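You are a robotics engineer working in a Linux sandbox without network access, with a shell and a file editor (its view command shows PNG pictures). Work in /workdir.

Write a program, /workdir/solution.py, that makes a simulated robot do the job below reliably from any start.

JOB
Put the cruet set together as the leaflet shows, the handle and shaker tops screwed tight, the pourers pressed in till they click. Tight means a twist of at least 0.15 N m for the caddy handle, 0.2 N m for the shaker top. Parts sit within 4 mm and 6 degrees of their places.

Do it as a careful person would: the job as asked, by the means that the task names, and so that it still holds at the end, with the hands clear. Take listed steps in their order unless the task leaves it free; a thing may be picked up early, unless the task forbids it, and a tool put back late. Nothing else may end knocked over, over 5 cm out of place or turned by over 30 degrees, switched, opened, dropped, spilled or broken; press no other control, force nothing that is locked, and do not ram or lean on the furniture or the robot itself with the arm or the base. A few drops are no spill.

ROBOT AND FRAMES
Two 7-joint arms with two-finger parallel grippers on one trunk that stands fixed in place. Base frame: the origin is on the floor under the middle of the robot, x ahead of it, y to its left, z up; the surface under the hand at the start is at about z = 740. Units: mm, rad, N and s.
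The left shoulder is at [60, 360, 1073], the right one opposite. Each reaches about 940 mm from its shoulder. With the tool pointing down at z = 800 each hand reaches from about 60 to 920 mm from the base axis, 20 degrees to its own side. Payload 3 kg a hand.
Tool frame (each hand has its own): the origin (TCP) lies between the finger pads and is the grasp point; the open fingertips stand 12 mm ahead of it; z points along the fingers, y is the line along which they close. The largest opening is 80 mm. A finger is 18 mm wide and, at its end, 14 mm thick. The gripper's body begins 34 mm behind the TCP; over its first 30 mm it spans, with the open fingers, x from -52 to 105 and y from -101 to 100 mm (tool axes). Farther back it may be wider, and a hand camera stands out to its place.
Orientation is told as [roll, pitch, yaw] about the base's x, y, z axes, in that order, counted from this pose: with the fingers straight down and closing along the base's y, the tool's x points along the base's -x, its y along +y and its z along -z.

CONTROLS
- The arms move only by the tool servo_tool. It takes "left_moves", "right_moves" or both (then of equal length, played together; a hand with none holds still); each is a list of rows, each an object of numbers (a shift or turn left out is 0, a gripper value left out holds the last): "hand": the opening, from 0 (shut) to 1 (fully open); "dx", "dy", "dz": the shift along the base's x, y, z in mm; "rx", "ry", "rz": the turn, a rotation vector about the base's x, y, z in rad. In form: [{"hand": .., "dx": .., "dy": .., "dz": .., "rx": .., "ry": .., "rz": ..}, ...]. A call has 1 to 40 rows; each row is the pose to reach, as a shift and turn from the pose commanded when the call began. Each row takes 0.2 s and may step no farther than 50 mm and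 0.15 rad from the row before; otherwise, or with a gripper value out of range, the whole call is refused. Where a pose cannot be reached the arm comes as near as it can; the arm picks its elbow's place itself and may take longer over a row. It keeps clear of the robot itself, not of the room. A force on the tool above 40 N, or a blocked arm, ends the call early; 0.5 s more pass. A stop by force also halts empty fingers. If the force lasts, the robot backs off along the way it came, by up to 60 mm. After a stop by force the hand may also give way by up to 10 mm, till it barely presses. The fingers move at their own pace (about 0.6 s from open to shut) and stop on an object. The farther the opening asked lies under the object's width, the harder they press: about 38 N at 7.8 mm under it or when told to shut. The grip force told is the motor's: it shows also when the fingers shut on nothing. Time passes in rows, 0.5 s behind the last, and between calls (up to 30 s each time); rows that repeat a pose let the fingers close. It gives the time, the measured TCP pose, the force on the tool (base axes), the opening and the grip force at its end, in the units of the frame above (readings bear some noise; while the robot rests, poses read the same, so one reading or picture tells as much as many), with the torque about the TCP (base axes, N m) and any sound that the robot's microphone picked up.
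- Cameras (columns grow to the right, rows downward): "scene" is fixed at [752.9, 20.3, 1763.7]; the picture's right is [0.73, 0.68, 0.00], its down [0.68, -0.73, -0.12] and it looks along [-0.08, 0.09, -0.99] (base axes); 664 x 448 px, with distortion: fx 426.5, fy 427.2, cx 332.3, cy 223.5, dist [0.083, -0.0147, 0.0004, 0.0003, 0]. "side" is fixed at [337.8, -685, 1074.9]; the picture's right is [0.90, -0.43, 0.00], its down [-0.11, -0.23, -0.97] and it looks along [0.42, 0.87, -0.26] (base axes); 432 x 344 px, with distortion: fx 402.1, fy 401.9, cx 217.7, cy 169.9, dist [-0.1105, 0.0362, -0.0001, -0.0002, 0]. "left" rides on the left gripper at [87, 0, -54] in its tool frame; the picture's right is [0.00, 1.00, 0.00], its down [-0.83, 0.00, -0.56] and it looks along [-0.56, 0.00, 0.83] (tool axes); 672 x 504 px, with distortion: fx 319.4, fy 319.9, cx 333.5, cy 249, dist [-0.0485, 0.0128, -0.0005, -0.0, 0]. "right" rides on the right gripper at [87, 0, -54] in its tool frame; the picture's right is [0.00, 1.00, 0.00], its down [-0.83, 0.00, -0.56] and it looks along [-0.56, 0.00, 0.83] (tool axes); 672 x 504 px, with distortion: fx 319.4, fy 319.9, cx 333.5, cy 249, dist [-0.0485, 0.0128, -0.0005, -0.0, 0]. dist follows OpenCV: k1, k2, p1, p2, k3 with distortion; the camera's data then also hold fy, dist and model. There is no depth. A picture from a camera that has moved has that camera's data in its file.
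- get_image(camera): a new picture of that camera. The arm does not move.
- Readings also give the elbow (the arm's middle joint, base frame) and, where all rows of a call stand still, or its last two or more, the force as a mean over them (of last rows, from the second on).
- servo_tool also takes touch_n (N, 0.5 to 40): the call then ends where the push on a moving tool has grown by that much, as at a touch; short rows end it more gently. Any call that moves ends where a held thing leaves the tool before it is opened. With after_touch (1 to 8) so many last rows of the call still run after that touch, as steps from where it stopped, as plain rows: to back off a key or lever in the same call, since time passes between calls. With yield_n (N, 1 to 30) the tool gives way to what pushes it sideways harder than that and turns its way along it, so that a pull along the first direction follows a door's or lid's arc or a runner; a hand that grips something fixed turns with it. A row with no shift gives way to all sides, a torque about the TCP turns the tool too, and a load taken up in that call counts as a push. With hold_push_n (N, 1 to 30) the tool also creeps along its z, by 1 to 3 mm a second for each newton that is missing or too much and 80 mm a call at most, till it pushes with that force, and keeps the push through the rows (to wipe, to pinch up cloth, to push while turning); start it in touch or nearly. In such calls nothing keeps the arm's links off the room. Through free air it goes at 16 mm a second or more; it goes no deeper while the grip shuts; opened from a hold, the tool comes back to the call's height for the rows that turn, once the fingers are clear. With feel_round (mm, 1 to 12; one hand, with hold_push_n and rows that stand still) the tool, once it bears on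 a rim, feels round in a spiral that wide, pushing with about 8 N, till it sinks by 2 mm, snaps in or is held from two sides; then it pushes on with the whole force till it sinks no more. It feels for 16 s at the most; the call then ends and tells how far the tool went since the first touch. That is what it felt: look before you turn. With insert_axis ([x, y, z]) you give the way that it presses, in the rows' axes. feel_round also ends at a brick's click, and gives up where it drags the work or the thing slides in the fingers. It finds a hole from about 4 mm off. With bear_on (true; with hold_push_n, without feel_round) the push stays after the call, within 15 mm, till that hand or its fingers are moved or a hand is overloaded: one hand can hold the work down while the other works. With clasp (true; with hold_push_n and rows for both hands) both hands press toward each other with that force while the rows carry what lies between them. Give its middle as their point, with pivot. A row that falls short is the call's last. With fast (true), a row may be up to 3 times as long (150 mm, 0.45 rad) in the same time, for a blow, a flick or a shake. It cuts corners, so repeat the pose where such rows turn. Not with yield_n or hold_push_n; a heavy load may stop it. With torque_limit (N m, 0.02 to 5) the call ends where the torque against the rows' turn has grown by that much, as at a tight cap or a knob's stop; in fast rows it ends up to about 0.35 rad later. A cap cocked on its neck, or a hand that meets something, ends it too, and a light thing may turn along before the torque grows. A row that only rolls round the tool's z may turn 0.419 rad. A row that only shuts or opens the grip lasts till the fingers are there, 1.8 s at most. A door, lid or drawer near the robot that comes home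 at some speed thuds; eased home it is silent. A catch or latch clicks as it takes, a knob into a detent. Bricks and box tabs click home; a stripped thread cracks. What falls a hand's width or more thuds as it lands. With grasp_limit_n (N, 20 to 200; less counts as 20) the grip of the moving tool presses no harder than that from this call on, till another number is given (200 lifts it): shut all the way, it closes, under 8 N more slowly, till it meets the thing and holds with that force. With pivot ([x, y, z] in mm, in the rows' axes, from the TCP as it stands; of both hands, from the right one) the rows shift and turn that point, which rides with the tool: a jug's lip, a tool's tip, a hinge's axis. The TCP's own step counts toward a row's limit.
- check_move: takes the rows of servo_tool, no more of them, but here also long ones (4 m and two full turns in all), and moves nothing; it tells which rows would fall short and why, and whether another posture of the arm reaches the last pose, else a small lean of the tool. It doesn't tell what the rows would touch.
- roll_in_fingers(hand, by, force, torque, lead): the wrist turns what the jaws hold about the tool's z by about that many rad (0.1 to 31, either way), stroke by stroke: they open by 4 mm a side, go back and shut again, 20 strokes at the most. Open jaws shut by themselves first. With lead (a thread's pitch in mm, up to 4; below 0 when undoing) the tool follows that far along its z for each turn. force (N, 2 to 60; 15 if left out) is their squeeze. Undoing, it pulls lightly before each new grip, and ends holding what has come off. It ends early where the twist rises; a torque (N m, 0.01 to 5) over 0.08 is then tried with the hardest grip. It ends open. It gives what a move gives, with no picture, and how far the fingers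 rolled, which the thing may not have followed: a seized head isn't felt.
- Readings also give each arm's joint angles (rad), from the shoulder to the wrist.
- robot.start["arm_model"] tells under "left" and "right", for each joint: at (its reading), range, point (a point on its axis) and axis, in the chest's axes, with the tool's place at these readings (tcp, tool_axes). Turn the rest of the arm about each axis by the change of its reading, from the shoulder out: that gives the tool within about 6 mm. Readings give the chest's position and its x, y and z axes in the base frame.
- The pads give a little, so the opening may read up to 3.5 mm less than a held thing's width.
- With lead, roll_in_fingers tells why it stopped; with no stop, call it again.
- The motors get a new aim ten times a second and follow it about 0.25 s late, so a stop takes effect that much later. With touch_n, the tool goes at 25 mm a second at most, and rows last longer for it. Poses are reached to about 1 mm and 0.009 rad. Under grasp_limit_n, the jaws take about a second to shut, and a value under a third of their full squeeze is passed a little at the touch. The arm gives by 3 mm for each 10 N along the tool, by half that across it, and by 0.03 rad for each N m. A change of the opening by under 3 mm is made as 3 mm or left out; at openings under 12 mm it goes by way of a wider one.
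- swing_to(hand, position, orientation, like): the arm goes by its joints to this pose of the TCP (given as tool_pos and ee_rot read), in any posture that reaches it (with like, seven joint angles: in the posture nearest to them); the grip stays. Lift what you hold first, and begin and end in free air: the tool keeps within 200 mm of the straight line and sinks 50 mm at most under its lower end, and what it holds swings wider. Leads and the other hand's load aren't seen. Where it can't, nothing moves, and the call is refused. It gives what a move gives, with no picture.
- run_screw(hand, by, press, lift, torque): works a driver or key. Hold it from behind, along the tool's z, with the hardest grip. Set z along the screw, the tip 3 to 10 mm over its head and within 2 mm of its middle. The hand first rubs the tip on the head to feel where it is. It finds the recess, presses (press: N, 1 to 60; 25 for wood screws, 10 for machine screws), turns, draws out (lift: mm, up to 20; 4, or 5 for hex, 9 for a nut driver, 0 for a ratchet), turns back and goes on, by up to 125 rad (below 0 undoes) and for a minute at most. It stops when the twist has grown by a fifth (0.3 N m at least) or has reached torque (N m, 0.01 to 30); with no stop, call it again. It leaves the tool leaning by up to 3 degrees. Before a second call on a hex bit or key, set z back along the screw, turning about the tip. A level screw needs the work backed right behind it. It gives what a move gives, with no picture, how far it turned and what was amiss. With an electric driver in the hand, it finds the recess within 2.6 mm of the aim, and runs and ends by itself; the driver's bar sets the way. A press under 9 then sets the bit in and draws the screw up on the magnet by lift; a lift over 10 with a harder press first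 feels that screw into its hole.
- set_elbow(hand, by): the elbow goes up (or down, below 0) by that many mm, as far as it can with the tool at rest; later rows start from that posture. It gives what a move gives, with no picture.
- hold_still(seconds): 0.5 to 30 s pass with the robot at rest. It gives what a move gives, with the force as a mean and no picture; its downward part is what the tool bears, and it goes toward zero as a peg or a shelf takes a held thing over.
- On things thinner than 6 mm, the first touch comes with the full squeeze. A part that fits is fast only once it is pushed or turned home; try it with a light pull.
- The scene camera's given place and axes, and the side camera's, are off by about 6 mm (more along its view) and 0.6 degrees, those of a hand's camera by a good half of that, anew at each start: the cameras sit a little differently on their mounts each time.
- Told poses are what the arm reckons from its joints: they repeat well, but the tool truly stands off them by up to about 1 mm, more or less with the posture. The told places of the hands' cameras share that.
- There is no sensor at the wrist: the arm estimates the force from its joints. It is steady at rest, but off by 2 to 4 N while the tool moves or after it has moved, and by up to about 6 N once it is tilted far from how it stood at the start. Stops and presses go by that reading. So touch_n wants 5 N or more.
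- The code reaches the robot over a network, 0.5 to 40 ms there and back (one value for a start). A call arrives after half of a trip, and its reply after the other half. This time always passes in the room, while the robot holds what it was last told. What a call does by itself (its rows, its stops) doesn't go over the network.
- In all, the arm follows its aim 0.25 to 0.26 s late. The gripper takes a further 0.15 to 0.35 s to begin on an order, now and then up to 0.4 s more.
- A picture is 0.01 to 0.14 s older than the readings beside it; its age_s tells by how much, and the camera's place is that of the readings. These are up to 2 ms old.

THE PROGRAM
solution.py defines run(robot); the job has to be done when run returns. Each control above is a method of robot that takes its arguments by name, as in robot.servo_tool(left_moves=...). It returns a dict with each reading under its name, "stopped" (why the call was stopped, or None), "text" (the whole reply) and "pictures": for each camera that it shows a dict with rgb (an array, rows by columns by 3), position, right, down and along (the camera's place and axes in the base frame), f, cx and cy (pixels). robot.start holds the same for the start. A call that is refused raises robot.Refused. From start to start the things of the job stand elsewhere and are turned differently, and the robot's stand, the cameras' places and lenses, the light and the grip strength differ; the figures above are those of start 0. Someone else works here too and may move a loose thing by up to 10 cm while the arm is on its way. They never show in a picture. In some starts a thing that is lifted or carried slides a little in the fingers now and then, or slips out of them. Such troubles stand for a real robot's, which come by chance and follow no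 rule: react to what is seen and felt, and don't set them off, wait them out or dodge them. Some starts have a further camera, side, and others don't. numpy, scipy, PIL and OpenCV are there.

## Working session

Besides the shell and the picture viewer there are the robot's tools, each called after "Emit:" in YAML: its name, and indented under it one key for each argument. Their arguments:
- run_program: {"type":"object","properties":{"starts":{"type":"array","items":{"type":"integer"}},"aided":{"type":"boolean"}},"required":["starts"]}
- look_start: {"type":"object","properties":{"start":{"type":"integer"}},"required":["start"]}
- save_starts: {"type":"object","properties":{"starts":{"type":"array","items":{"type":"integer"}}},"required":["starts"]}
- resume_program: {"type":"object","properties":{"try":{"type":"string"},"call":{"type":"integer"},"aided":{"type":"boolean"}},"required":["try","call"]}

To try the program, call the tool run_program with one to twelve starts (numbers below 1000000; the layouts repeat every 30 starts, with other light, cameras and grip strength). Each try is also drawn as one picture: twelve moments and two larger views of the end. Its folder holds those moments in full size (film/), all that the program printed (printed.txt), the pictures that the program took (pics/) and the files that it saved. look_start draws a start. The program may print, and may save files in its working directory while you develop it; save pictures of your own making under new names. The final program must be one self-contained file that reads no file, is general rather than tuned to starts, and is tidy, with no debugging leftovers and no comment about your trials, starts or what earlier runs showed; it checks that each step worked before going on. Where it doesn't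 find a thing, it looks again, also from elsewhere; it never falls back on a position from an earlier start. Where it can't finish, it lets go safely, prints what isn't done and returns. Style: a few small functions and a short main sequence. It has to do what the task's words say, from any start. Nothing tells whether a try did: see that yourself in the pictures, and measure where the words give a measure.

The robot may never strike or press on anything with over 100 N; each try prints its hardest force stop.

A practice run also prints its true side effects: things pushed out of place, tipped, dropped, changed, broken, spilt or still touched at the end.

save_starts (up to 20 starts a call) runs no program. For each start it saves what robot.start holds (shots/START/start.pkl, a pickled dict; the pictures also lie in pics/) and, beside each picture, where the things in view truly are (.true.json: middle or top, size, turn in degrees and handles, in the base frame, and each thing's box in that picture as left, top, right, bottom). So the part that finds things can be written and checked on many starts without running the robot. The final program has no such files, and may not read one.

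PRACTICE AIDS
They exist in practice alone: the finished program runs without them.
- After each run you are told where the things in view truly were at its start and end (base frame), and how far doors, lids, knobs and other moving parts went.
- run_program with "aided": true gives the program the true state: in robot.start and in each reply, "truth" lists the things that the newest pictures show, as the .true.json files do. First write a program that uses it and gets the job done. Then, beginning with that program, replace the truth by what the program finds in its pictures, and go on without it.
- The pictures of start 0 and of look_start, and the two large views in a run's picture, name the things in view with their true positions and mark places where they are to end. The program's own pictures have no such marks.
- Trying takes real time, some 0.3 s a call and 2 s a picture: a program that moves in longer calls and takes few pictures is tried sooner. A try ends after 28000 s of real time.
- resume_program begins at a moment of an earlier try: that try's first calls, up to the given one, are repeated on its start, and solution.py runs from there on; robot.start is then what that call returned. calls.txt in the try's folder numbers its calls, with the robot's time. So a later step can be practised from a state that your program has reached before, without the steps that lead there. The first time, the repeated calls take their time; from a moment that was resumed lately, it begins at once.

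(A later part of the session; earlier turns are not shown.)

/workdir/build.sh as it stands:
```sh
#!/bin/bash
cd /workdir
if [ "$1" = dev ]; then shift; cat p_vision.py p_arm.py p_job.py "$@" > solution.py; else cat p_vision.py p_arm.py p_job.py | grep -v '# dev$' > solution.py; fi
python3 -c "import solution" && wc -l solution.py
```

View /workdir/runs/039_start468/film.png

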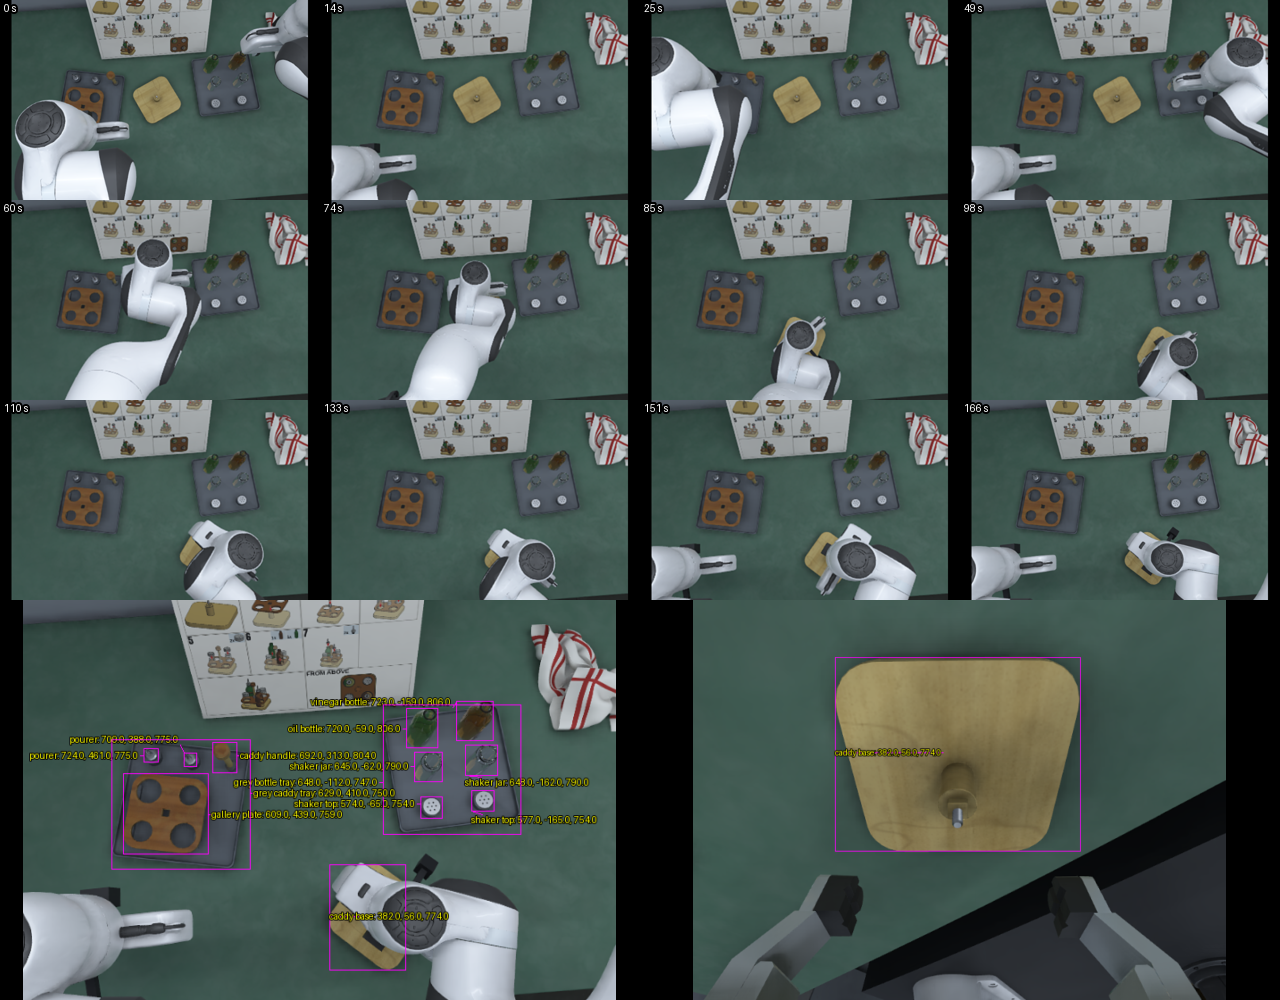

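```bash
cd /workdir; ./build.sh; grep -nE "log\(|note\(|# dev|pickle|open\(|truth" solution.py; awk 'length>120' solution.py | wc -l; python3 -m pyflakes solution.py 2>&1 | head; cp solution.py old/final_v9.py; md5sum solution.py; diff old/final_v7.py solution.py
```

```text
1025 solution.py
0
python3.13: No module named pyflakes
6b158ad01c46af96907a779573f41daa  solution.py
529c529,532
<     """Finds the base, and from pictures of it from several sides, how the hand's camera truly sits."""
---
>     """Finds the base, and from pictures of it from several sides, how the hand's camera truly sits.
> 
>     Until the camera has been calibrated once, a rough likeness will do for the first look.
>     """
533c536
<         if score < BASE.seen:
---
>         if score < (BASE.seen if arm.mount.any() else 0.4):
535d537
<         base.place = place
829c831
< def screw(arm, part, yaw, arc, thread, firm):
---
> def screw(arm, part, yaw, arc, thread, firm, finish):
832c834
<     A stop eases the twist again, so the last strokes go on till the fingers or the jar slip.
---
>     A stop eases the twist again, so the last strokes go on by the finishing angle, while the fingers or the jar slip.
843c845
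<         if pulled_up > 0.85:
---
>         if pulled_up > finish:
991c993
<         screw(arm, part, yaws[0], arc=3.0, thread=6.1 * 2 * np.pi, firm=12)
---
>         screw(arm, part, yaws[0], arc=3.0, thread=6.1 * 2 * np.pi, firm=12, finish=0.85)
993c995
<         screw(arm, part, yaws[0], arc=1.1, thread=1.5 * 2 * np.pi, firm=22)
---
>         screw(arm, part, yaws[0], arc=1.1, thread=1.5 * 2 * np.pi, firm=26, finish=1.8)
```

Emit:
run_program:
  starts: [510,511,512,514,516,518,521,523,524,525,526,527]

```text
start 510: the program ran to its end; ended at 1449 s after 909 calls; force stops 0; side effects: none; picture: runs/040_start510/film.png
truly, at the start (base frame, mm): caddy base middle [659.0, 102.0, 774.0], turned 106.0 degrees; gallery plate middle [661.0, 377.0, 759.0], turned -83.0 degrees; oil bottle middle [778.0, -139.0, 806.0], turned 88.0 degrees; vinegar bottle middle [774.0, -239.0, 806.0], turned 88.0 degrees; shaker jar middle [703.0, -137.0, 790.0], turned 88.0 degrees; shaker jar middle [699.0, -236.0, 790.0], turned 88.0 degrees; caddy handle middle [779.0, 284.0, 804.0], turned 97.0 degrees; pourer middle [763.0, 435.0, 775.0], turned 97.0 degrees; pourer middle [771.0, 360.0, 775.0], turned 97.0 degrees; shaker top middle [632.0, -134.0, 754.0], turned 88.0 degrees; shaker top middle [628.0, -234.0, 754.0], turned 88.0 degrees; grey bottle tray middle [703.0, -187.0, 747.0], turned -92.0 degrees; grey caddy tray middle [688.0, 355.0, 750.0], turned -83.0 degrees
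truly, at the end (base frame, mm): caddy base middle [455.0, 6.0, 774.0], turned 129.0 degrees; gallery plate middle [455.0, 6.0, 794.0], turned -51.0 degrees; oil bottle middle [460.0, 60.0, 817.0], turned 134.0 degrees; vinegar bottle middle [449.0, -50.0, 817.0], turned 32.0 degrees; shaker jar middle [510.0, 2.0, 801.0], turned -16.0 degrees; shaker jar middle [400.0, 12.0, 801.0], turned 164.0 degrees; caddy handle middle [455.0, 6.0, 857.0], turned 117.0 degrees; pourer middle [449.0, -50.0, 892.0], turned 132.0 degrees; pourer middle [460.0, 60.0, 892.0], turned 156.0 degrees; shaker top middle [510.0, 2.0, 844.0], turned 164.0 degrees; shaker top middle [400.0, 12.0, 844.0], turned -16.0 degrees; grey caddy tray middle [688.0, 355.0, 750.0], turned -83.0 degrees
The cruet set is assembled.

start 511: the program ran to its end; ended at 1440 s after 903 calls; force stops 0; side effects: none; picture: runs/040_start511/film.png
truly, at the start (base frame, mm): caddy base middle [791.0, 91.0, 774.0], turned -84.0 degrees; gallery plate middle [708.0, 363.0, 759.0], turned -103.0 degrees; oil bottle middle [802.0, -130.0, 806.0], turned 98.0 degrees; vinegar bottle middle [816.0, -229.0, 806.0], turned 98.0 degrees; shaker jar middle [728.0, -140.0, 790.0], turned 98.0 degrees; shaker jar middle [742.0, -239.0, 790.0], turned 98.0 degrees; caddy handle middle [788.0, 235.0, 804.0], turned 77.0 degrees; pourer middle [824.0, 383.0, 775.0], turned 77.0 degrees; pourer middle [807.0, 310.0, 775.0], turned 77.0 degrees; shaker top middle [657.0, -151.0, 754.0], turned 98.0 degrees; shaker top middle [671.0, -250.0, 754.0], turned 98.0 degrees; grey bottle tray middle [737.0, -190.0, 747.0], turned -82.0 degrees; grey caddy tray middle [727.0, 333.0, 750.0], turned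 -103.0 degrees; tea towel middle [890.0, -449.0, 763.0], its own corners [[1023.0, -362.0, 762.0], [1006.0, -446.0, 741.0], [793.0, -486.0, 741.0], [913.0, -422.0, 785.0]], 24% lying open
truly, at the end (base frame, mm): caddy base middle [483.0, -1.0, 774.0], turned -64.0 degrees; gallery plate middle [484.0, -1.0, 794.0], turned -63.0 degrees; oil bottle middle [501.0, 51.0, 817.0], turned 144.0 degrees; vinegar bottle middle [466.0, -54.0, 817.0], turned -39.0 degrees; shaker jar middle [536.0, -18.0, 801.0], turned -6.0 degrees; shaker jar middle [432.0, 17.0, 801.0], turned 160.0 degrees; caddy handle middle [483.0, -1.0, 857.0], turned 85.0 degrees; pourer middle [466.0, -54.0, 892.0], turned 100.0 degrees; pourer middle [501.0, 51.0, 892.0], turned 88.0 degrees; shaker top middle [536.0, -18.0, 844.0], turned 174.0 degrees; shaker top middle [432.0, 17.0, 844.0], turned -20.0 degrees
The cruet set is assembled.

start 512: the program ran to its end; ended at 1566 s after 979 calls; force stops 1, the hardest at 40 N; side effects: none; picture: runs/040_start512/film.png
truly, at the start (base frame, mm): caddy base middle [692.0, -34.0, 774.0], turned -3.0 degrees; gallery plate middle [696.0, 220.0, 759.0], turned -75.0 degrees; oil bottle middle [809.0, -216.0, 806.0], turned 85.0 degrees; vinegar bottle middle [800.0, -316.0, 806.0], turned 85.0 degrees; shaker jar middle [734.0, -210.0, 790.0], turned 85.0 degrees; shaker jar middle [725.0, -309.0, 790.0], turned 85.0 degrees; caddy handle middle [826.0, 143.0, 804.0], turned 105.0 degrees; pourer middle [789.0, 290.0, 775.0], turned 105.0 degrees; pourer middle [808.0, 218.0, 775.0], turned 105.0 degrees; shaker top middle [663.0, -204.0, 754.0], turned 85.0 degrees; shaker top middle [655.0, -303.0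, 754.0], turned 85.0 degrees; grey bottle tray middle [732.0, -260.0, 747.0], turned -95.0 degrees; grey caddy tray middle [726.0, 202.0, 750.0], turned -75.0 degrees
truly, at the end (base frame, mm): caddy base middle [482.0, 4.0, 774.0], turned -58.0 degrees; gallery plate middle [483.0, 4.0, 794.0], turned -58.0 degrees; oil bottle middle [495.0, 58.0, 817.0], turned 131.0 degrees; vinegar bottle middle [470.0, -49.0, 817.0], turned -58.0 degrees; shaker jar middle [536.0, -7.0, 801.0], turned 7.0 degrees; shaker jar middle [429.0, 18.0, 801.0], turned 175.0 degrees; caddy handle middle [482.0, 4.0, 857.0], turned 116.0 degrees; pourer middle [470.0, -49.0, 892.0], turned 136.0 degrees; pourer middle [495.0, 58.0, 892.0], turned 154.0 degrees; shaker top middle [536.0, -7.0, 844.0], turned -175.0 degrees; shaker top middle [429.0, 18.0, 844.0], turned 4.0 degrees
Trouble: the handle slipped in the fingers
Trouble: the first jar slipped in the fingers
The cruet set is assembled.

start 514: the program ran to its end; ended at 1465 s after 931 calls; force stops 0; side effects: none; picture: runs/040_start514/film.png
truly, at the start (base frame, mm): caddy base middle [643.0, 60.0, 774.0], turned -40.0 degrees; gallery plate middle [647.0, 362.0, 759.0], turned -75.0 degrees; oil bottle middle [750.0, -142.0, 806.0], turned 90.0 degrees; vinegar bottle middle [751.0, -242.0, 806.0], turned 90.0 degrees; shaker jar middle [675.0, -142.0, 790.0], turned 90.0 degrees; shaker jar middle [676.0, -242.0, 790.0], turned 90.0 degrees; caddy handle middle [777.0, 286.0, 804.0], turned 105.0 degrees; pourer middle [740.0, 433.0, 775.0], turned 105.0 degrees; pourer middle [759.0, 361.0, 775.0], turned 105.0 degrees; shaker top middle [604.0, -143.0, 754.0], turned 90.0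 degrees; shaker top middle [605.0, -243.0, 754.0], turned 90.0 degrees; grey bottle tray middle [678.0, -192.0, 747.0], turned -90.0 degrees; grey caddy tray middle [677.0, 344.0, 750.0], turned -75.0 degrees; tea towel middle [840.0, -449.0, 763.0], its own corners [[973.0, -362.0, 762.0], [956.0, -446.0, 741.0], [743.0, -486.0, 741.0], [863.0, -422.0, 785.0]], 24% lying open
truly, at the end (base frame, mm): caddy base middle [438.0, -3.0, 774.0], turned -40.0 degrees; gallery plate middle [439.0, -4.0, 794.0], turned -40.0 degrees; oil bottle middle [434.0, 50.0, 817.0], turned 148.0 degrees; vinegar bottle middle [443.0, -59.0, 817.0], turned 33.0 degrees; shaker jar middle [494.0, 1.0, 801.0], turned -51.0 degrees; shaker jar middle [383.0, -8.0, 801.0], turned 154.0 degrees; caddy handle middle [438.0, -3.0, 857.0], turned 113.0 degrees; pourer middle [443.0, -59.0, 892.0], turned 68.0 degrees; pourer middle [434.0, 50.0, 892.0], turned 86.0 degrees; shaker top middle [494.0, 1.0, 844.0], turned 129.0 degrees; shaker top middle [383.0, -8.0, 844.0], turned -32.0 degrees; grey caddy tray middle [677.0, 344.0, 750.0], turned -75.0 degrees
The cruet set is assembled.

start 516: the program ran to its end; ended at 1516 s after 973 calls; force stops 0; side effects: none; picture: runs/040_start516/film.png
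truly, at the start (base frame, mm): caddy base middle [732.0, -46.0, 774.0], turned 1.0 degrees; gallery plate middle [710.0, 240.0, 759.0], turned -90.0 degrees; oil bottle middle [805.0, -217.0, 806.0], turned 93.0 degrees; vinegar bottle middle [811.0, -317.0, 806.0], turned 93.0 degrees; shaker jar middle [730.0, -221.0, 790.0], turned 93.0 degrees; shaker jar middle [736.0, -321.0, 790.0], turned 93.0 degrees; caddy handle middle [817.0, 133.0, 804.0], turned 90.0 degrees; pourer middle [818.0, 285.0, 775.0], turned 90.0 degrees; pourer middle [818.0, 210.0, 775.0], turned 90.0 degrees; shaker top middle [660.0, -225.0, 754.0], turned 93.0 degrees; shaker top middle [665.0, -325.0, 754.0], turned 93.0 degrees; grey bottle tray middle [735.0, -271.0, 747.0], turned -87.0 degrees; grey caddy tray middle [735.0, 215.0, 750.0], turned -90.0 degrees
truly, at the end (base frame, mm): caddy base middle [491.0, -3.0, 774.0], turned 24.0 degrees; gallery plate middle [491.0, -3.0, 794.0], turned -66.0 degrees; oil bottle middle [510.0, 48.0, 817.0], turned 128.0 degrees; vinegar bottle middle [471.0, -54.0, 817.0], turned -46.0 degrees; shaker jar middle [543.0, -22.0, 801.0], turned -26.0 degrees; shaker jar middle [440.0, 17.0, 801.0], turned 152.0 degrees; caddy handle middle [491.0, -3.0, 857.0], turned 94.0 degrees; pourer middle [471.0, -54.0, 892.0], turned 113.0 degrees; pourer middle [510.0, 48.0, 892.0], turned 74.0 degrees; shaker top middle [543.0, -22.0, 844.0], turned 149.0 degrees; shaker top middle [440.0, 17.0, 844.0], turned -28.0 degrees
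Trouble: the base slipped in the fingers
Trouble: the base is not where it was
The cruet set is assembled.

start 518: the program ran to its end; ended at 1449 s after 906 calls; force stops 0; side effects: none; picture: runs/040_start518/film.png
truly, at the start (base frame, mm): caddy base middle [643.0, 45.0, 774.0], turned 25.0 degrees; gallery plate middle [613.0, 311.0, 759.0], turned -92.0 degrees; oil bottle middle [729.0, -159.0, 806.0], turned 90.0 degrees; vinegar bottle middle [728.0, -259.0, 806.0], turned 90.0 degrees; shaker jar middle [654.0, -159.0, 790.0], turned 90.0 degrees; shaker jar middle [653.0, -259.0, 790.0], turned 90.0 degrees; caddy handle middle [716.0, 200.0, 804.0], turned 88.0 degrees; pourer middle [723.0, 352.0, 775.0], turned 88.0 degrees; pourer middle [720.0, 277.0, 775.0], turned 88.0 degrees; shaker top middle [583.0, -159.0, 754.0], turned 90.0 degrees; shaker top middle [582.0, -259.0, 754.0], turned 90.0 degrees; grey bottle tray middle [656.0, -209.0, 747.0], turned -90.0 degrees; grey caddy tray middle [637.0, 285.0, 750.0], turned -92.0 degrees; cruet leaflet middle [882.0, 150.0, 873.0], turned -90.0 degrees; tea towel middle [790.0, -499.0, 763.0], its own corners [[923.0, -412.0, 762.0], [906.0, -496.0, 741.0], [693.0, -536.0, 741.0], [813.0, -472.0, 785.0]], 24% lying open
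truly, at the end (base frame, mm): caddy base middle [416.0, -3.0, 774.0], turned 47.0 degrees; gallery plate middle [415.0, -4.0, 794.0], turned -44.0 degrees; oil bottle middle [414.0, 51.0, 817.0], turned 148.0 degrees; vinegar bottle middle [417.0, -59.0, 817.0], turned 32.0 degrees; shaker jar middle [470.0, -1.0, 801.0], turned 16.0 degrees; shaker jar middle [360.0, -4.0, 801.0], turned -164.0 degrees; caddy handle middle [416.0, -3.0, 857.0], turned 95.0 degrees; pourer middle [417.0, -59.0, 892.0], turned 39.0 degrees; pourer middle [414.0, 51.0, 892.0], turned 28.0 degrees; shaker top middle [470.0, -1.0, 844.0], turned -163.0 degrees; shaker top middle [360.0, -4.0, 844.0], turned 19.0 degrees; grey caddy tray middle [637.0, 285.0, 750.0], turned -92.0 degrees
The cruet set is assembled.

start 521: the program ran to its end; ended at 1162 s after 961 calls; force stops 0; side effects: none; picture: runs/040_start521/film.png
truly, at the start (base frame, mm): caddy base middle [718.0, 100.0, 774.0], turned 171.0 degrees; gallery plate middle [746.0, 433.0, 759.0], turned -86.0 degrees; oil bottle middle [852.0, -73.0, 806.0], turned 98.0 degrees; vinegar bottle middle [867.0, -172.0, 806.0], turned 98.0 degrees; shaker jar middle [778.0, -84.0, 790.0], turned 98.0 degrees; shaker jar middle [793.0, -183.0, 790.0], turned 98.0 degrees; caddy handle middle [860.0, 333.0, 804.0], turned 94.0 degrees; pourer middle [851.0, 485.0, 775.0], turned 94.0 degrees; pourer middle [856.0, 410.0, 775.0], turned 94.0 degrees; shaker top middle [708.0, -94.0, 754.0], turned 98.0 degrees; shaker top middle [722.0, -193.0, 754.0], turned 98.0 degrees; grey bottle tray middle [787.0, -133.0, 747.0], turned -82.0 degrees
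truly, at the end (base frame, mm): caddy base middle [517.0, 280.0, 774.0], turned 132.0 degrees; gallery plate middle [746.0, 433.0, 759.0], turned -86.0 degrees; oil bottle middle [852.0, -73.0, 806.0], turned 98.0 degrees; vinegar bottle middle [867.0, -172.0, 806.0], turned 98.0 degrees; shaker jar middle [778.0, -84.0, 790.0], turned 98.0 degrees; shaker jar middle [793.0, -183.0, 790.0], turned 98.0 degrees; caddy handle middle [860.0, 333.0, 804.0], turned 94.0 degrees; pourer middle [851.0, 485.0, 775.0], turned 94.0 degrees; pourer middle [856.0, 410.0, 775.0], turned 94.0 degrees; shaker top middle [708.0, -94.0, 754.0], turned 98.0 degrees; shaker top middle [722.0, -193.0, 754.0], turned 98.0 degrees
Trouble: the base does not go into its place
Trouble: the base does not go into its place
Trouble: the base does not go into its place
Trouble: the base does not go into its place
Trouble: the base does not go into its place
Trouble: the base does not go into its place
Trouble: the base does not go into its place
Trouble: the base does not go into its place
Trouble: the base does not go into its place
Trouble: the base does not go into its place
Not done: base, gallery plate, handle, first jar, second jar, top of the first jar, top of the second jar, oil bottle, vinegar bottle, pourer of the oil bottle, pourer of the vinegar bottle

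start 523: the program ran to its end; ended at 1481 s after 930 calls; force stops 0; side effects: none; picture: runs/040_start523/film.png
truly, at the start (base frame, mm): caddy base middle [575.0, 9.0, 774.0], turned 33.0 degrees; gallery plate middle [600.0, 292.0, 759.0], turned -84.0 degrees; oil bottle middle [726.0, -181.0, 806.0], turned 90.0 degrees; vinegar bottle middle [725.0, -281.0, 806.0], turned 90.0 degrees; shaker jar middle [651.0, -181.0, 790.0], turned 90.0 degrees; shaker jar middle [650.0, -281.0, 790.0], turned 90.0 degrees; caddy handle middle [718.0, 198.0, 804.0], turned 96.0 degrees; pourer middle [702.0, 349.0, 775.0], turned 96.0 degrees; pourer middle [710.0, 275.0, 775.0], turned 96.0 degrees; shaker top middle [580.0, -180.0, 754.0], turned 90.0 degrees; shaker top middle [579.0, -280.0, 754.0], turned 90.0 degrees; grey caddy tray middle [627.0, 270.0, 750.0], turned -84.0 degrees; grey bottle tray middle [653.0, -231.0, 747.0], turned -90.0 degrees; cruet leaflet middle [919.0, 40.0, 873.0], turned -91.0 degrees; tea towel middle [790.0, -499.0, 763.0], its own corners [[923.0, -412.0, 762.0], [906.0, -496.0, 741.0], [693.0, -536.0, 741.0], [813.0, -472.0, 785.0]], 24% lying open
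truly, at the end (base frame, mm): caddy base middle [404.0, 4.0, 774.0], turned 31.0 degrees; gallery plate middle [404.0, 5.0, 794.0], turned -59.0 degrees; oil bottle middle [417.0, 59.0, 817.0], turned 136.0 degrees; vinegar bottle middle [390.0, -49.0, 817.0], turned -36.0 degrees; shaker jar middle [457.0, -8.0, 801.0], turned 2.0 degrees; shaker jar middle [350.0, 18.0, 801.0], turned 153.0 degrees; caddy handle middle [404.0, 4.0, 857.0], turned 95.0 degrees; pourer middle [390.0, -49.0, 892.0], turned 120.0 degrees; pourer middle [417.0, 59.0, 892.0], turned 143.0 degrees; shaker top middle [457.0, -8.0, 844.0], turned -178.0 degrees; shaker top middle [350.0, 18.0, 844.0], turned 133.0 degrees; grey caddy tray middle [627.0, 271.0, 750.0], turned -83.0 degrees; grey bottle tray middle [653.0, -231.0, 747.0], turned -90.0 degrees
Trouble: the top of the second jar slipped in the fingers
The cruet set is assembled.

start 524: the program ran to its end; ended at 1411 s after 894 calls; force stops 0; side effects: none; picture: runs/040_start524/film.png
truly, at the start (base frame, mm): caddy base middle [789.0, -29.0, 774.0], turned 171.0 degrees; gallery plate middle [708.0, 261.0, 759.0], turned -84.0 degrees; oil bottle middle [808.0, -212.0, 806.0], turned 97.0 degrees; vinegar bottle middle [821.0, -311.0, 806.0], turned 97.0 degrees; shaker jar middle [734.0, -221.0, 790.0], turned 97.0 degrees; shaker jar middle [746.0, -320.0, 790.0], turned 97.0 degrees; caddy handle middle [825.0, 166.0, 804.0], turned 96.0 degrees; pourer middle [810.0, 317.0, 775.0], turned 96.0 degrees; pourer middle [818.0, 243.0, 775.0], turned 96.0 degrees; shaker top middle [663.0, -230.0, 754.0], turned 97.0 degrees; shaker top middle [676.0, -329.0, 754.0], turned 97.0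 degrees; grey caddy tray middle [735.0, 239.0, 750.0], turned -84.0 degrees
truly, at the end (base frame, mm): caddy base middle [491.0, -2.0, 774.0], turned 129.0 degrees; gallery plate middle [491.0, -2.0, 794.0], turned -51.0 degrees; oil bottle middle [496.0, 53.0, 817.0], turned 155.0 degrees; vinegar bottle middle [487.0, -57.0, 817.0], turned 39.0 degrees; shaker jar middle [546.0, -6.0, 801.0], turned 11.0 degrees; shaker jar middle [436.0, 4.0, 801.0], turned -173.0 degrees; caddy handle middle [491.0, -2.0, 857.0], turned 108.0 degrees; pourer middle [487.0, -57.0, 892.0], turned 133.0 degrees; pourer middle [496.0, 53.0, 892.0], turned 155.0 degrees; shaker top middle [546.0, -6.0, 844.0], turned -169.0 degrees; shaker top middle [436.0, 4.0, 844.0], turned 12.0 degrees
The cruet set is assembled.

start 525: the program ran to its end; ended at 1409 s after 895 calls; force stops 0; side effects: none; picture: runs/040_start525/film.png
truly, at the start (base frame, mm): caddy base middle [662.0, -17.0, 774.0], turned 98.0 degrees; gallery plate middle [710.0, 265.0, 759.0], turned -86.0 degrees; oil bottle middle [826.0, -209.0, 806.0], turned 91.0 degrees; vinegar bottle middle [828.0, -309.0, 806.0], turned 91.0 degrees; shaker jar middle [751.0, -211.0, 790.0], turned 91.0 degrees; shaker jar middle [753.0, -311.0, 790.0], turned 91.0 degrees; caddy handle middle [824.0, 165.0, 804.0], turned 94.0 degrees; pourer middle [815.0, 317.0, 775.0], turned 94.0 degrees; pourer middle [820.0, 242.0, 775.0], turned 94.0 degrees; shaker top middle [680.0, -212.0, 754.0], turned 91.0 degrees; shaker top middle [682.0, -312.0, 754.0], turned 91.0 degrees; grey bottle tray middle [754.0, -261.0, 747.0], turned -89.0 degrees
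truly, at the end (base frame, mm): caddy base middle [507.0, 0.0, 774.0], turned 141.0 degrees; gallery plate middle [507.0, -1.0, 794.0], turned -40.0 degrees; oil bottle middle [502.0, 55.0, 817.0], turned 161.0 degrees; vinegar bottle middle [513.0, -55.0, 817.0], turned 34.0 degrees; shaker jar middle [562.0, 6.0, 801.0], turned 23.0 degrees; shaker jar middle [452.0, -5.0, 801.0], turned 158.0 degrees; caddy handle middle [507.0, 0.0, 857.0], turned 118.0 degrees; pourer middle [513.0, -55.0, 892.0], turned 62.0 degrees; pourer middle [502.0, 55.0, 892.0], turned 85.0 degrees; shaker top middle [562.0, 6.0, 844.0], turned -156.0 degrees; shaker top middle [452.0, -5.0, 844.0], turned -21.0 degrees
The cruet set is assembled.

start 526: the program ran to its end; ended at 1486 s after 919 calls; force stops 0; side effects: none; picture: runs/040_start526/film.png
truly, at the start (base frame, mm): caddy base middle [664.0, 19.0, 774.0], turned -165.0 degrees; gallery plate middle [703.0, 298.0, 759.0], turned -81.0 degrees; oil bottle middle [819.0, -157.0, 806.0], turned 93.0 degrees; vinegar bottle middle [825.0, -257.0, 806.0], turned 93.0 degrees; shaker jar middle [744.0, -161.0, 790.0], turned 93.0 degrees; shaker jar middle [750.0, -261.0, 790.0], turned 93.0 degrees; caddy handle middle [826.0, 210.0, 804.0], turned 99.0 degrees; pourer middle [802.0, 360.0, 775.0], turned 99.0 degrees; pourer middle [815.0, 286.0, 775.0], turned 99.0 degrees; shaker top middle [673.0, -165.0, 754.0], turned 93.0 degrees; shaker top middle [679.0, -265.0, 754.0], turned 93.0 degrees; grey caddy tray middle [732.0, 278.0, 750.0], turned -81.0 degrees; grey bottle tray middle [749.0, -211.0, 747.0], turned -87.0 degrees
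truly, at the end (base frame, mm): caddy base middle [504.0, -1.0, 774.0], turned -150.0 degrees; gallery plate middle [505.0, -2.0, 794.0], turned -60.0 degrees; oil bottle middle [518.0, 51.0, 817.0], turned 139.0 degrees; vinegar bottle middle [491.0, -55.0, 817.0], turned -39.0 degrees; shaker jar middle [558.0, -14.0, 801.0], turned -25.0 degrees; shaker jar middle [451.0, 14.0, 801.0], turned -177.0 degrees; caddy handle middle [504.0, -1.0, 857.0], turned 114.0 degrees; pourer middle [491.0, -55.0, 892.0], turned 123.0 degrees; pourer middle [518.0, 51.0, 892.0], turned 146.0 degrees; shaker top middle [558.0, -14.0, 844.0], turned 156.0 degrees; shaker top middle [451.0, 14.0, 844.0], turned 4.0 degrees
Trouble: the vinegar bottle slipped in the fingers
The cruet set is assembled.

start 527: the program ran to its end; ended at 1462 s after 921 calls; force stops 0; side effects: none; picture: runs/040_start527/film.png
truly, at the start (base frame, mm): caddy base middle [628.0, 55.0, 774.0], turned 5.0 degrees; gallery plate middle [660.0, 340.0, 759.0], turned -90.0 degrees; oil bottle middle [759.0, -136.0, 806.0], turned 88.0 degrees; vinegar bottle middle [755.0, -236.0, 806.0], turned 88.0 degrees; shaker jar middle [684.0, -133.0, 790.0], turned 88.0 degrees; shaker jar middle [680.0, -233.0, 790.0], turned 88.0 degrees; caddy handle middle [767.0, 233.0, 804.0], turned 90.0 degrees; pourer middle [768.0, 385.0, 775.0], turned 90.0 degrees; pourer middle [768.0, 310.0, 775.0], turned 90.0 degrees; shaker top middle [613.0, -130.0, 754.0], turned 88.0 degrees; shaker top middle [609.0, -230.0, 754.0], turned 88.0 degrees; grey bottle tray middle [684.0, -183.0, 747.0], turned -92.0 degrees; grey caddy tray middle [685.0, 315.0, 750.0], turned -90.0 degrees
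truly, at the end (base frame, mm): caddy base middle [436.0, 1.0, 774.0], turned 52.0 degrees; gallery plate middle [436.0, 1.0, 794.0], turned -38.0 degrees; oil bottle middle [429.0, 56.0, 817.0], turned 156.0 degrees; vinegar bottle middle [442.0, -54.0, 817.0], turned 42.0 degrees; shaker jar middle [490.0, 9.0, 801.0], turned 22.0 degrees; shaker jar middle [380.0, -5.0, 801.0], turned -157.0 degrees; caddy handle middle [436.0, 1.0, 857.0], turned 106.0 degrees; pourer middle [442.0, -54.0, 892.0], turned 56.0 degrees; pourer middle [429.0, 56.0, 892.0], turned 33.0 degrees; shaker top middle [490.0, 9.0, 844.0], turned -155.0 degrees; shaker top middle [380.0, -5.0, 844.0], turned 23.0 degrees; grey caddy tray middle [685.0, 315.0, 750.0], turned -90.0 degrees
Trouble: the top of the first jar is not where it was
The cruet set is assembled.
```

```bash
cd /workdir; md5sum solution.py old/final_v9.py; ls runs/040_start521 runs/040_start521/pics | head -40; sed -n 1,110p runs/040_start521/calls.txt | cut -c1-230
```

```text
6b158ad01c46af96907a779573f41daa  solution.py
6b158ad01c46af96907a779573f41daa  old/final_v9.py
runs/040_start521:
calls.txt
film
film.png
pics
printed.txt
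solution.py

runs/040_start521/pics:
000_left.json
000_left.png
000_right.json
000_right.png
000_scene.json
000_scene.png
000_side.json
000_side.png
003_right.json
003_right.png
006_right.json
006_right.png
008_right.json
008_right.png
012_left.json
012_left.png
015_left.json
015_left.png
017_left.json
017_left.png
020_left.json
020_left.png
022_left.json
022_left.png
025_left.json
025_left.png
027_left.json
027_left.png
031_right.json
031_right.png
033_right.json
1 2.2 s servo_tool
2 3.9 s servo_tool
3 3.9 s get_image
4 7.0 s servo_tool
5 7.0 s get_image
6 10.0 s servo_tool
7 10.0 s get_image
8 13.6 s servo_tool
9 16.0 s servo_tool
10 16.0 s get_image
11 19.0 s servo_tool
12 19.0 s get_image
13 22.0 s servo_tool
14 22.0 s get_image
15 24.8 s servo_tool
16 24.8 s get_image
17 27.0 s servo_tool
18 27.0 s get_image
19 33.9 s servo_tool
20 33.9 s get_image
21 36.1 s servo_tool
22 36.1 s get_image
23 39.6 s servo_tool
24 41.7 s servo_tool
25 41.7 s get_image
26 43.9 s servo_tool
27 43.9 s get_image
28 48.2 s servo_tool
29 48.2 s get_image
30 50.4 s servo_tool
31 50.4 s get_image
32 54.2 s servo_tool
33 57.0 s servo_tool
34 57.0 s get_image
35 59.2 s servo_tool
36 59.2 s get_image
37 60.7 s servo_tool
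38 61.8 s servo_tool
39 62.7 s servo_tool
40 62.7 s get_image
41 67.9 s servo_tool
42 67.9 s get_image
43 71.2 s servo_tool
44 71.2 s get_image
45 73.0 s servo_tool
46 74.0 s servo_tool
47 75.6 s servo_tool
48 77.2 s servo_tool
49 78.9 s servo_tool
50 80.5 s servo_tool
51 82.1 s servo_tool
52 83.8 s servo_tool
53 85.4 s servo_tool
54 87.0 s servo_tool
55 88.6 s servo_tool
56 90.2 s servo_tool
57 91.9 s servo_tool
58 93.5 s servo_tool
59 93.5 s get_image
60 95.5 s servo_tool
61 96.4 s servo_tool
62 97.3 s servo_tool
63 98.4 s servo_tool
64 98.4 s get_image
65 99.6 s servo_tool
66 100.6 s servo_tool
67 101.5 s servo_tool
68 102.7 s servo_tool
69 102.7 s get_image
70 103.7 s servo_tool
71 104.6 s servo_tool
72 105.5 s servo_tool
73 106.7 s servo_tool
74 106.7 s get_image
75 107.7 s servo_tool
76 108.6 s servo_tool
77 109.5 s servo_tool
78 110.7 s servo_tool
79 110.7 s get_image
80 111.7 s servo_tool
81 112.6 s servo_tool
82 113.5 s servo_tool
83 114.7 s servo_tool
84 114.7 s get_image
85 115.7 s servo_tool
86 116.6 s servo_tool
87 117.5 s servo_tool
88 118.6 s servo_tool
89 118.6 s get_image
90 119.6 s servo_tool
91 120.5 s servo_tool
92 121.4 s servo_tool
93 122.5 s servo_tool
94 122.5 s get_image
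95 123.5 s servo_tool
96 124.4 s servo_tool
97 125.3 s servo_tool
98 126.5 s servo_tool
99 126.5 s get_image
100 127.5 s servo_tool
101 128.4 s servo_tool
102 129.3 s servo_tool
103 130.3 s servo_tool
104 131.2 s servo_tool
105 132.8 s servo_tool
106 134.5 s servo_tool
107 136.1 s servo_tool
108 137.8 s servo_tool
109 139.4 s servo_tool
110 141.1 s servo_tool
```

View /workdir/runs/040_start521/film.png

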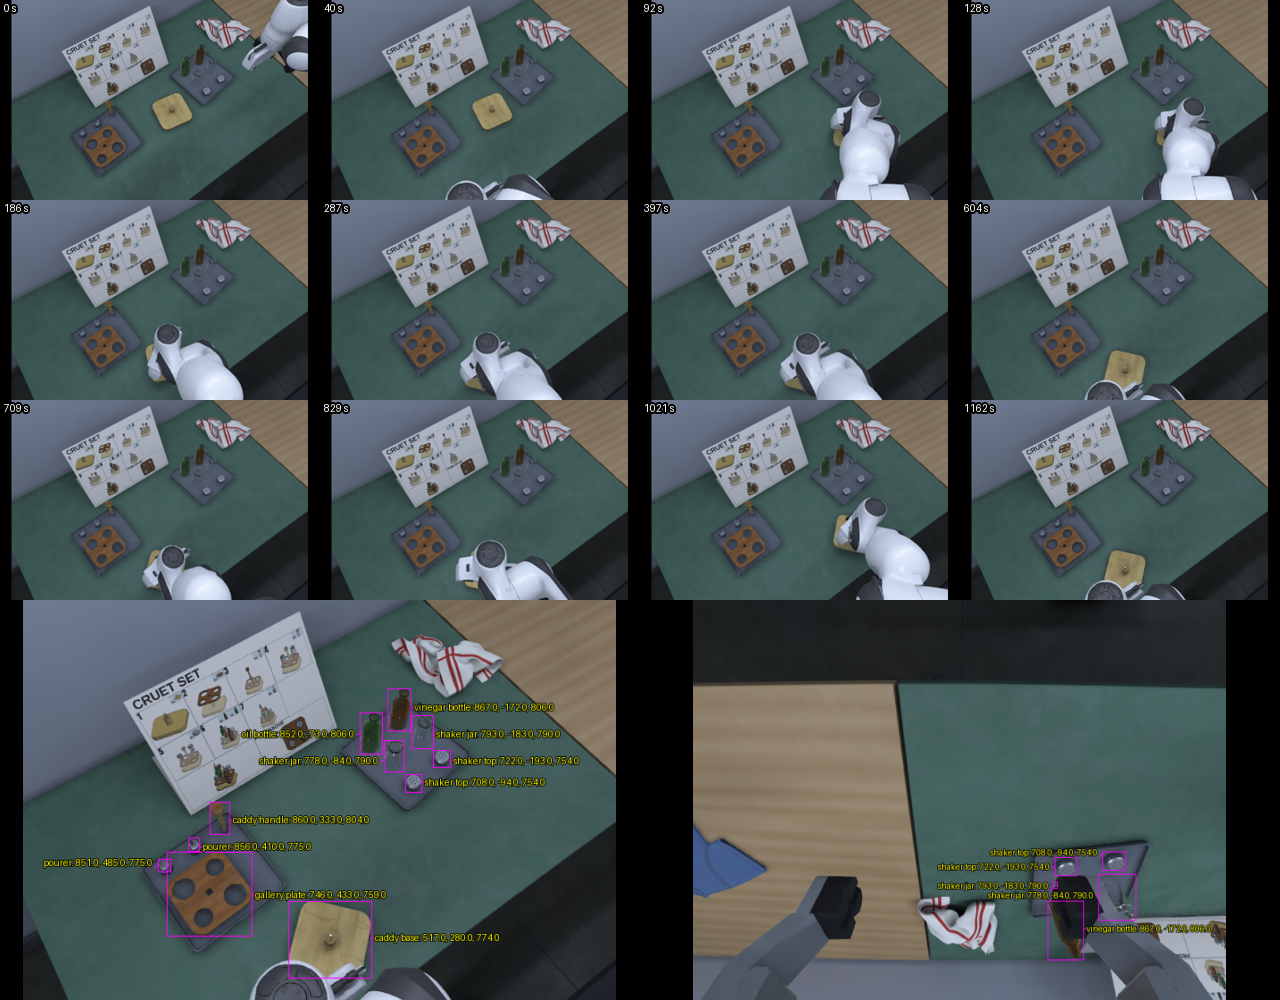

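```bash
cd /workdir; cat > stop_trouble.py <<'E'


def fit(*a):
    raise SystemExit


def recover(*a):
    raise SystemExit
E
./build.sh dev hooks.py stop_trouble.py
```

```text
1086 solution.py
```

Emit:
run_program:
  starts: [521]
  aided: true

```text
start 521: the program ran to its end; ended at 139 s after 85 calls; force stops 0; side effects: none; picture: runs/041_start521/film.png
truly, at the start (base frame, mm): caddy base middle [718.0, 100.0, 774.0], turned 171.0 degrees; gallery plate middle [746.0, 433.0, 759.0], turned -86.0 degrees; oil bottle middle [852.0, -73.0, 806.0], turned 98.0 degrees; vinegar bottle middle [867.0, -172.0, 806.0], turned 98.0 degrees; shaker jar middle [778.0, -84.0, 790.0], turned 98.0 degrees; shaker jar middle [793.0, -183.0, 790.0], turned 98.0 degrees; caddy handle middle [860.0, 333.0, 804.0], turned 94.0 degrees; pourer middle [851.0, 485.0, 775.0], turned 94.0 degrees; pourer middle [856.0, 410.0, 775.0], turned 94.0 degrees; shaker top middle [708.0, -94.0, 754.0], turned 98.0 degrees; shaker top middle [722.0, -193.0, 754.0], turned 98.0 degrees; grey bottle tray middle [787.0, -133.0, 747.0], turned -82.0 degrees
truly, at the end (base frame, mm): caddy base middle [528.0, 0.0, 774.0], turned 132.0 degrees; gallery plate middle [746.0, 433.0, 759.0], turned -86.0 degrees; oil bottle middle [852.0, -73.0, 806.0], turned 98.0 degrees; vinegar bottle middle [867.0, -172.0, 806.0], turned 98.0 degrees; shaker jar middle [778.0, -84.0, 790.0], turned 98.0 degrees; shaker jar middle [793.0, -183.0, 790.0], turned 98.0 degrees; caddy handle middle [860.0, 333.0, 804.0], turned 94.0 degrees; pourer middle [851.0, 485.0, 775.0], turned 94.0 degrees; pourer middle [856.0, 410.0, 775.0], turned 94.0 degrees; shaker top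 middle [708.0, -94.0, 754.0], turned 98.0 degrees; shaker top middle [722.0, -193.0, 754.0], turned 98.0 degrees; grey bottle tray middle [787.0, -133.0, 747.0], turned -82.0 degrees
```

```bash
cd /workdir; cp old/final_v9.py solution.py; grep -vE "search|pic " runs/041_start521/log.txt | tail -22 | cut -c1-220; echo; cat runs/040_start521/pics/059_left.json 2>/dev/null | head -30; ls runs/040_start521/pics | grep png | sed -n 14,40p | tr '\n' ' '
```

```text
 sighted vinegar bottle 6 0.61 [ 867.74 -171.72  745.  ] [0. 0. 1.]
 sighted first jar 130 0.54 [ 794.94 -182.64  745.  ] [0. 0. 1.]
 sighted second jar 130 0.53 [779.29 -84.03 745.  ] [0. 0. 1.]
     T first jar err [1.94 0.36 0.  ] true [793.0, -183.0, 790.0] yaw 98.0 tilt 0
     T second jar err [ 1.29 -0.03  0.  ] true [778.0, -84.0, 790.0] yaw 98.0 tilt 0
 sighted base 6 0.87 [720.02  99.54 740.  ] [0. 0. 1.]
     T base err [ 2.02 -0.46  0.  ] true [718.0, 100.0, 774.0] yaw 171.0 tilt 0
   measure base 0.89 [719.97  99.72 740.  ] [-0.05  0.18  0.  ] [0.   0.   0.07]
     T base err [ 1.97 -0.28  0.  ] true [718.0, 100.0, 774.0] yaw 171.0 tilt 0
   measure base 0.68 [719.97  98.97 740.  ] [-0.01 -0.76  0.  ] [0.   0.   0.06]
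     T base err [ 1.97 -1.03  0.  ] true [718.0, 100.0, 774.0] yaw 171.0 tilt 0
   measure base 0.44 [719.97  99.   740.  ] [0.   0.03 0.  ] [0.   0.   0.09]
     T base err [ 1.97 -1.    0.  ] true [718.0, 100.0, 774.0] yaw 171.0 tilt 0
 grasp base 73.5 [720.2   99.2  785.7   -0.     0.01   0.01] 23.4 23.4
 carry base 73.5 [814 814 814 814 814 814 814 814 814 814 814 814 814] [529.42  -0.14   0.    -0.     0.01  -0.66]
   measure base 0.67 [529.47   0.36 770.39] [ 0.09 -0.32 -0.17] [ 0.04  0.1  -0.35]
     T base err [ 1.71 -0.77  2.38] true [528.0, 1.0, 802.0] yaw 132.0 tilt 0
   slid [ 0.09 -0.32  2.08]
   stop 99.0 [529.3   -0.6  785.6   -0.     0.01  -0.66] [-0.3  0.  -2.4] stopped in row 4 (left hand): the force on the tool changed by as much as was asked; the commanded pose now lies on the row's line, as far along a
 set_down base 99.0 True [ 0.04 -0.88  1.99]
 calibrate left [528.91   0.82 740.  ] [0.89 0.88 0.88 0.91] [ 2.35  1.58  3.67  0.04 -0.05  0.1 ]
 calibrate right [528.69   0.49 740.  ] [0.91 0.9  0.91 0.9 ] [-0.47  0.26  0.31 -0.07 -0.26 -0.29]

027_left.png 031_right.png 033_right.png 036_right.png 038_right.png 042_left.png 044_left.png 049_left.png 052_left.png 054_left.png 073_left.png 079_left.png 085_left.png 090_left.png 096_left.png 102_left.png 107_left.png 113_left.png 118_left.png 149_left.png 151_left.png 155_left.png 158_left.png 160_left.png 179_left.png 185_left.png 190_left.png 
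```

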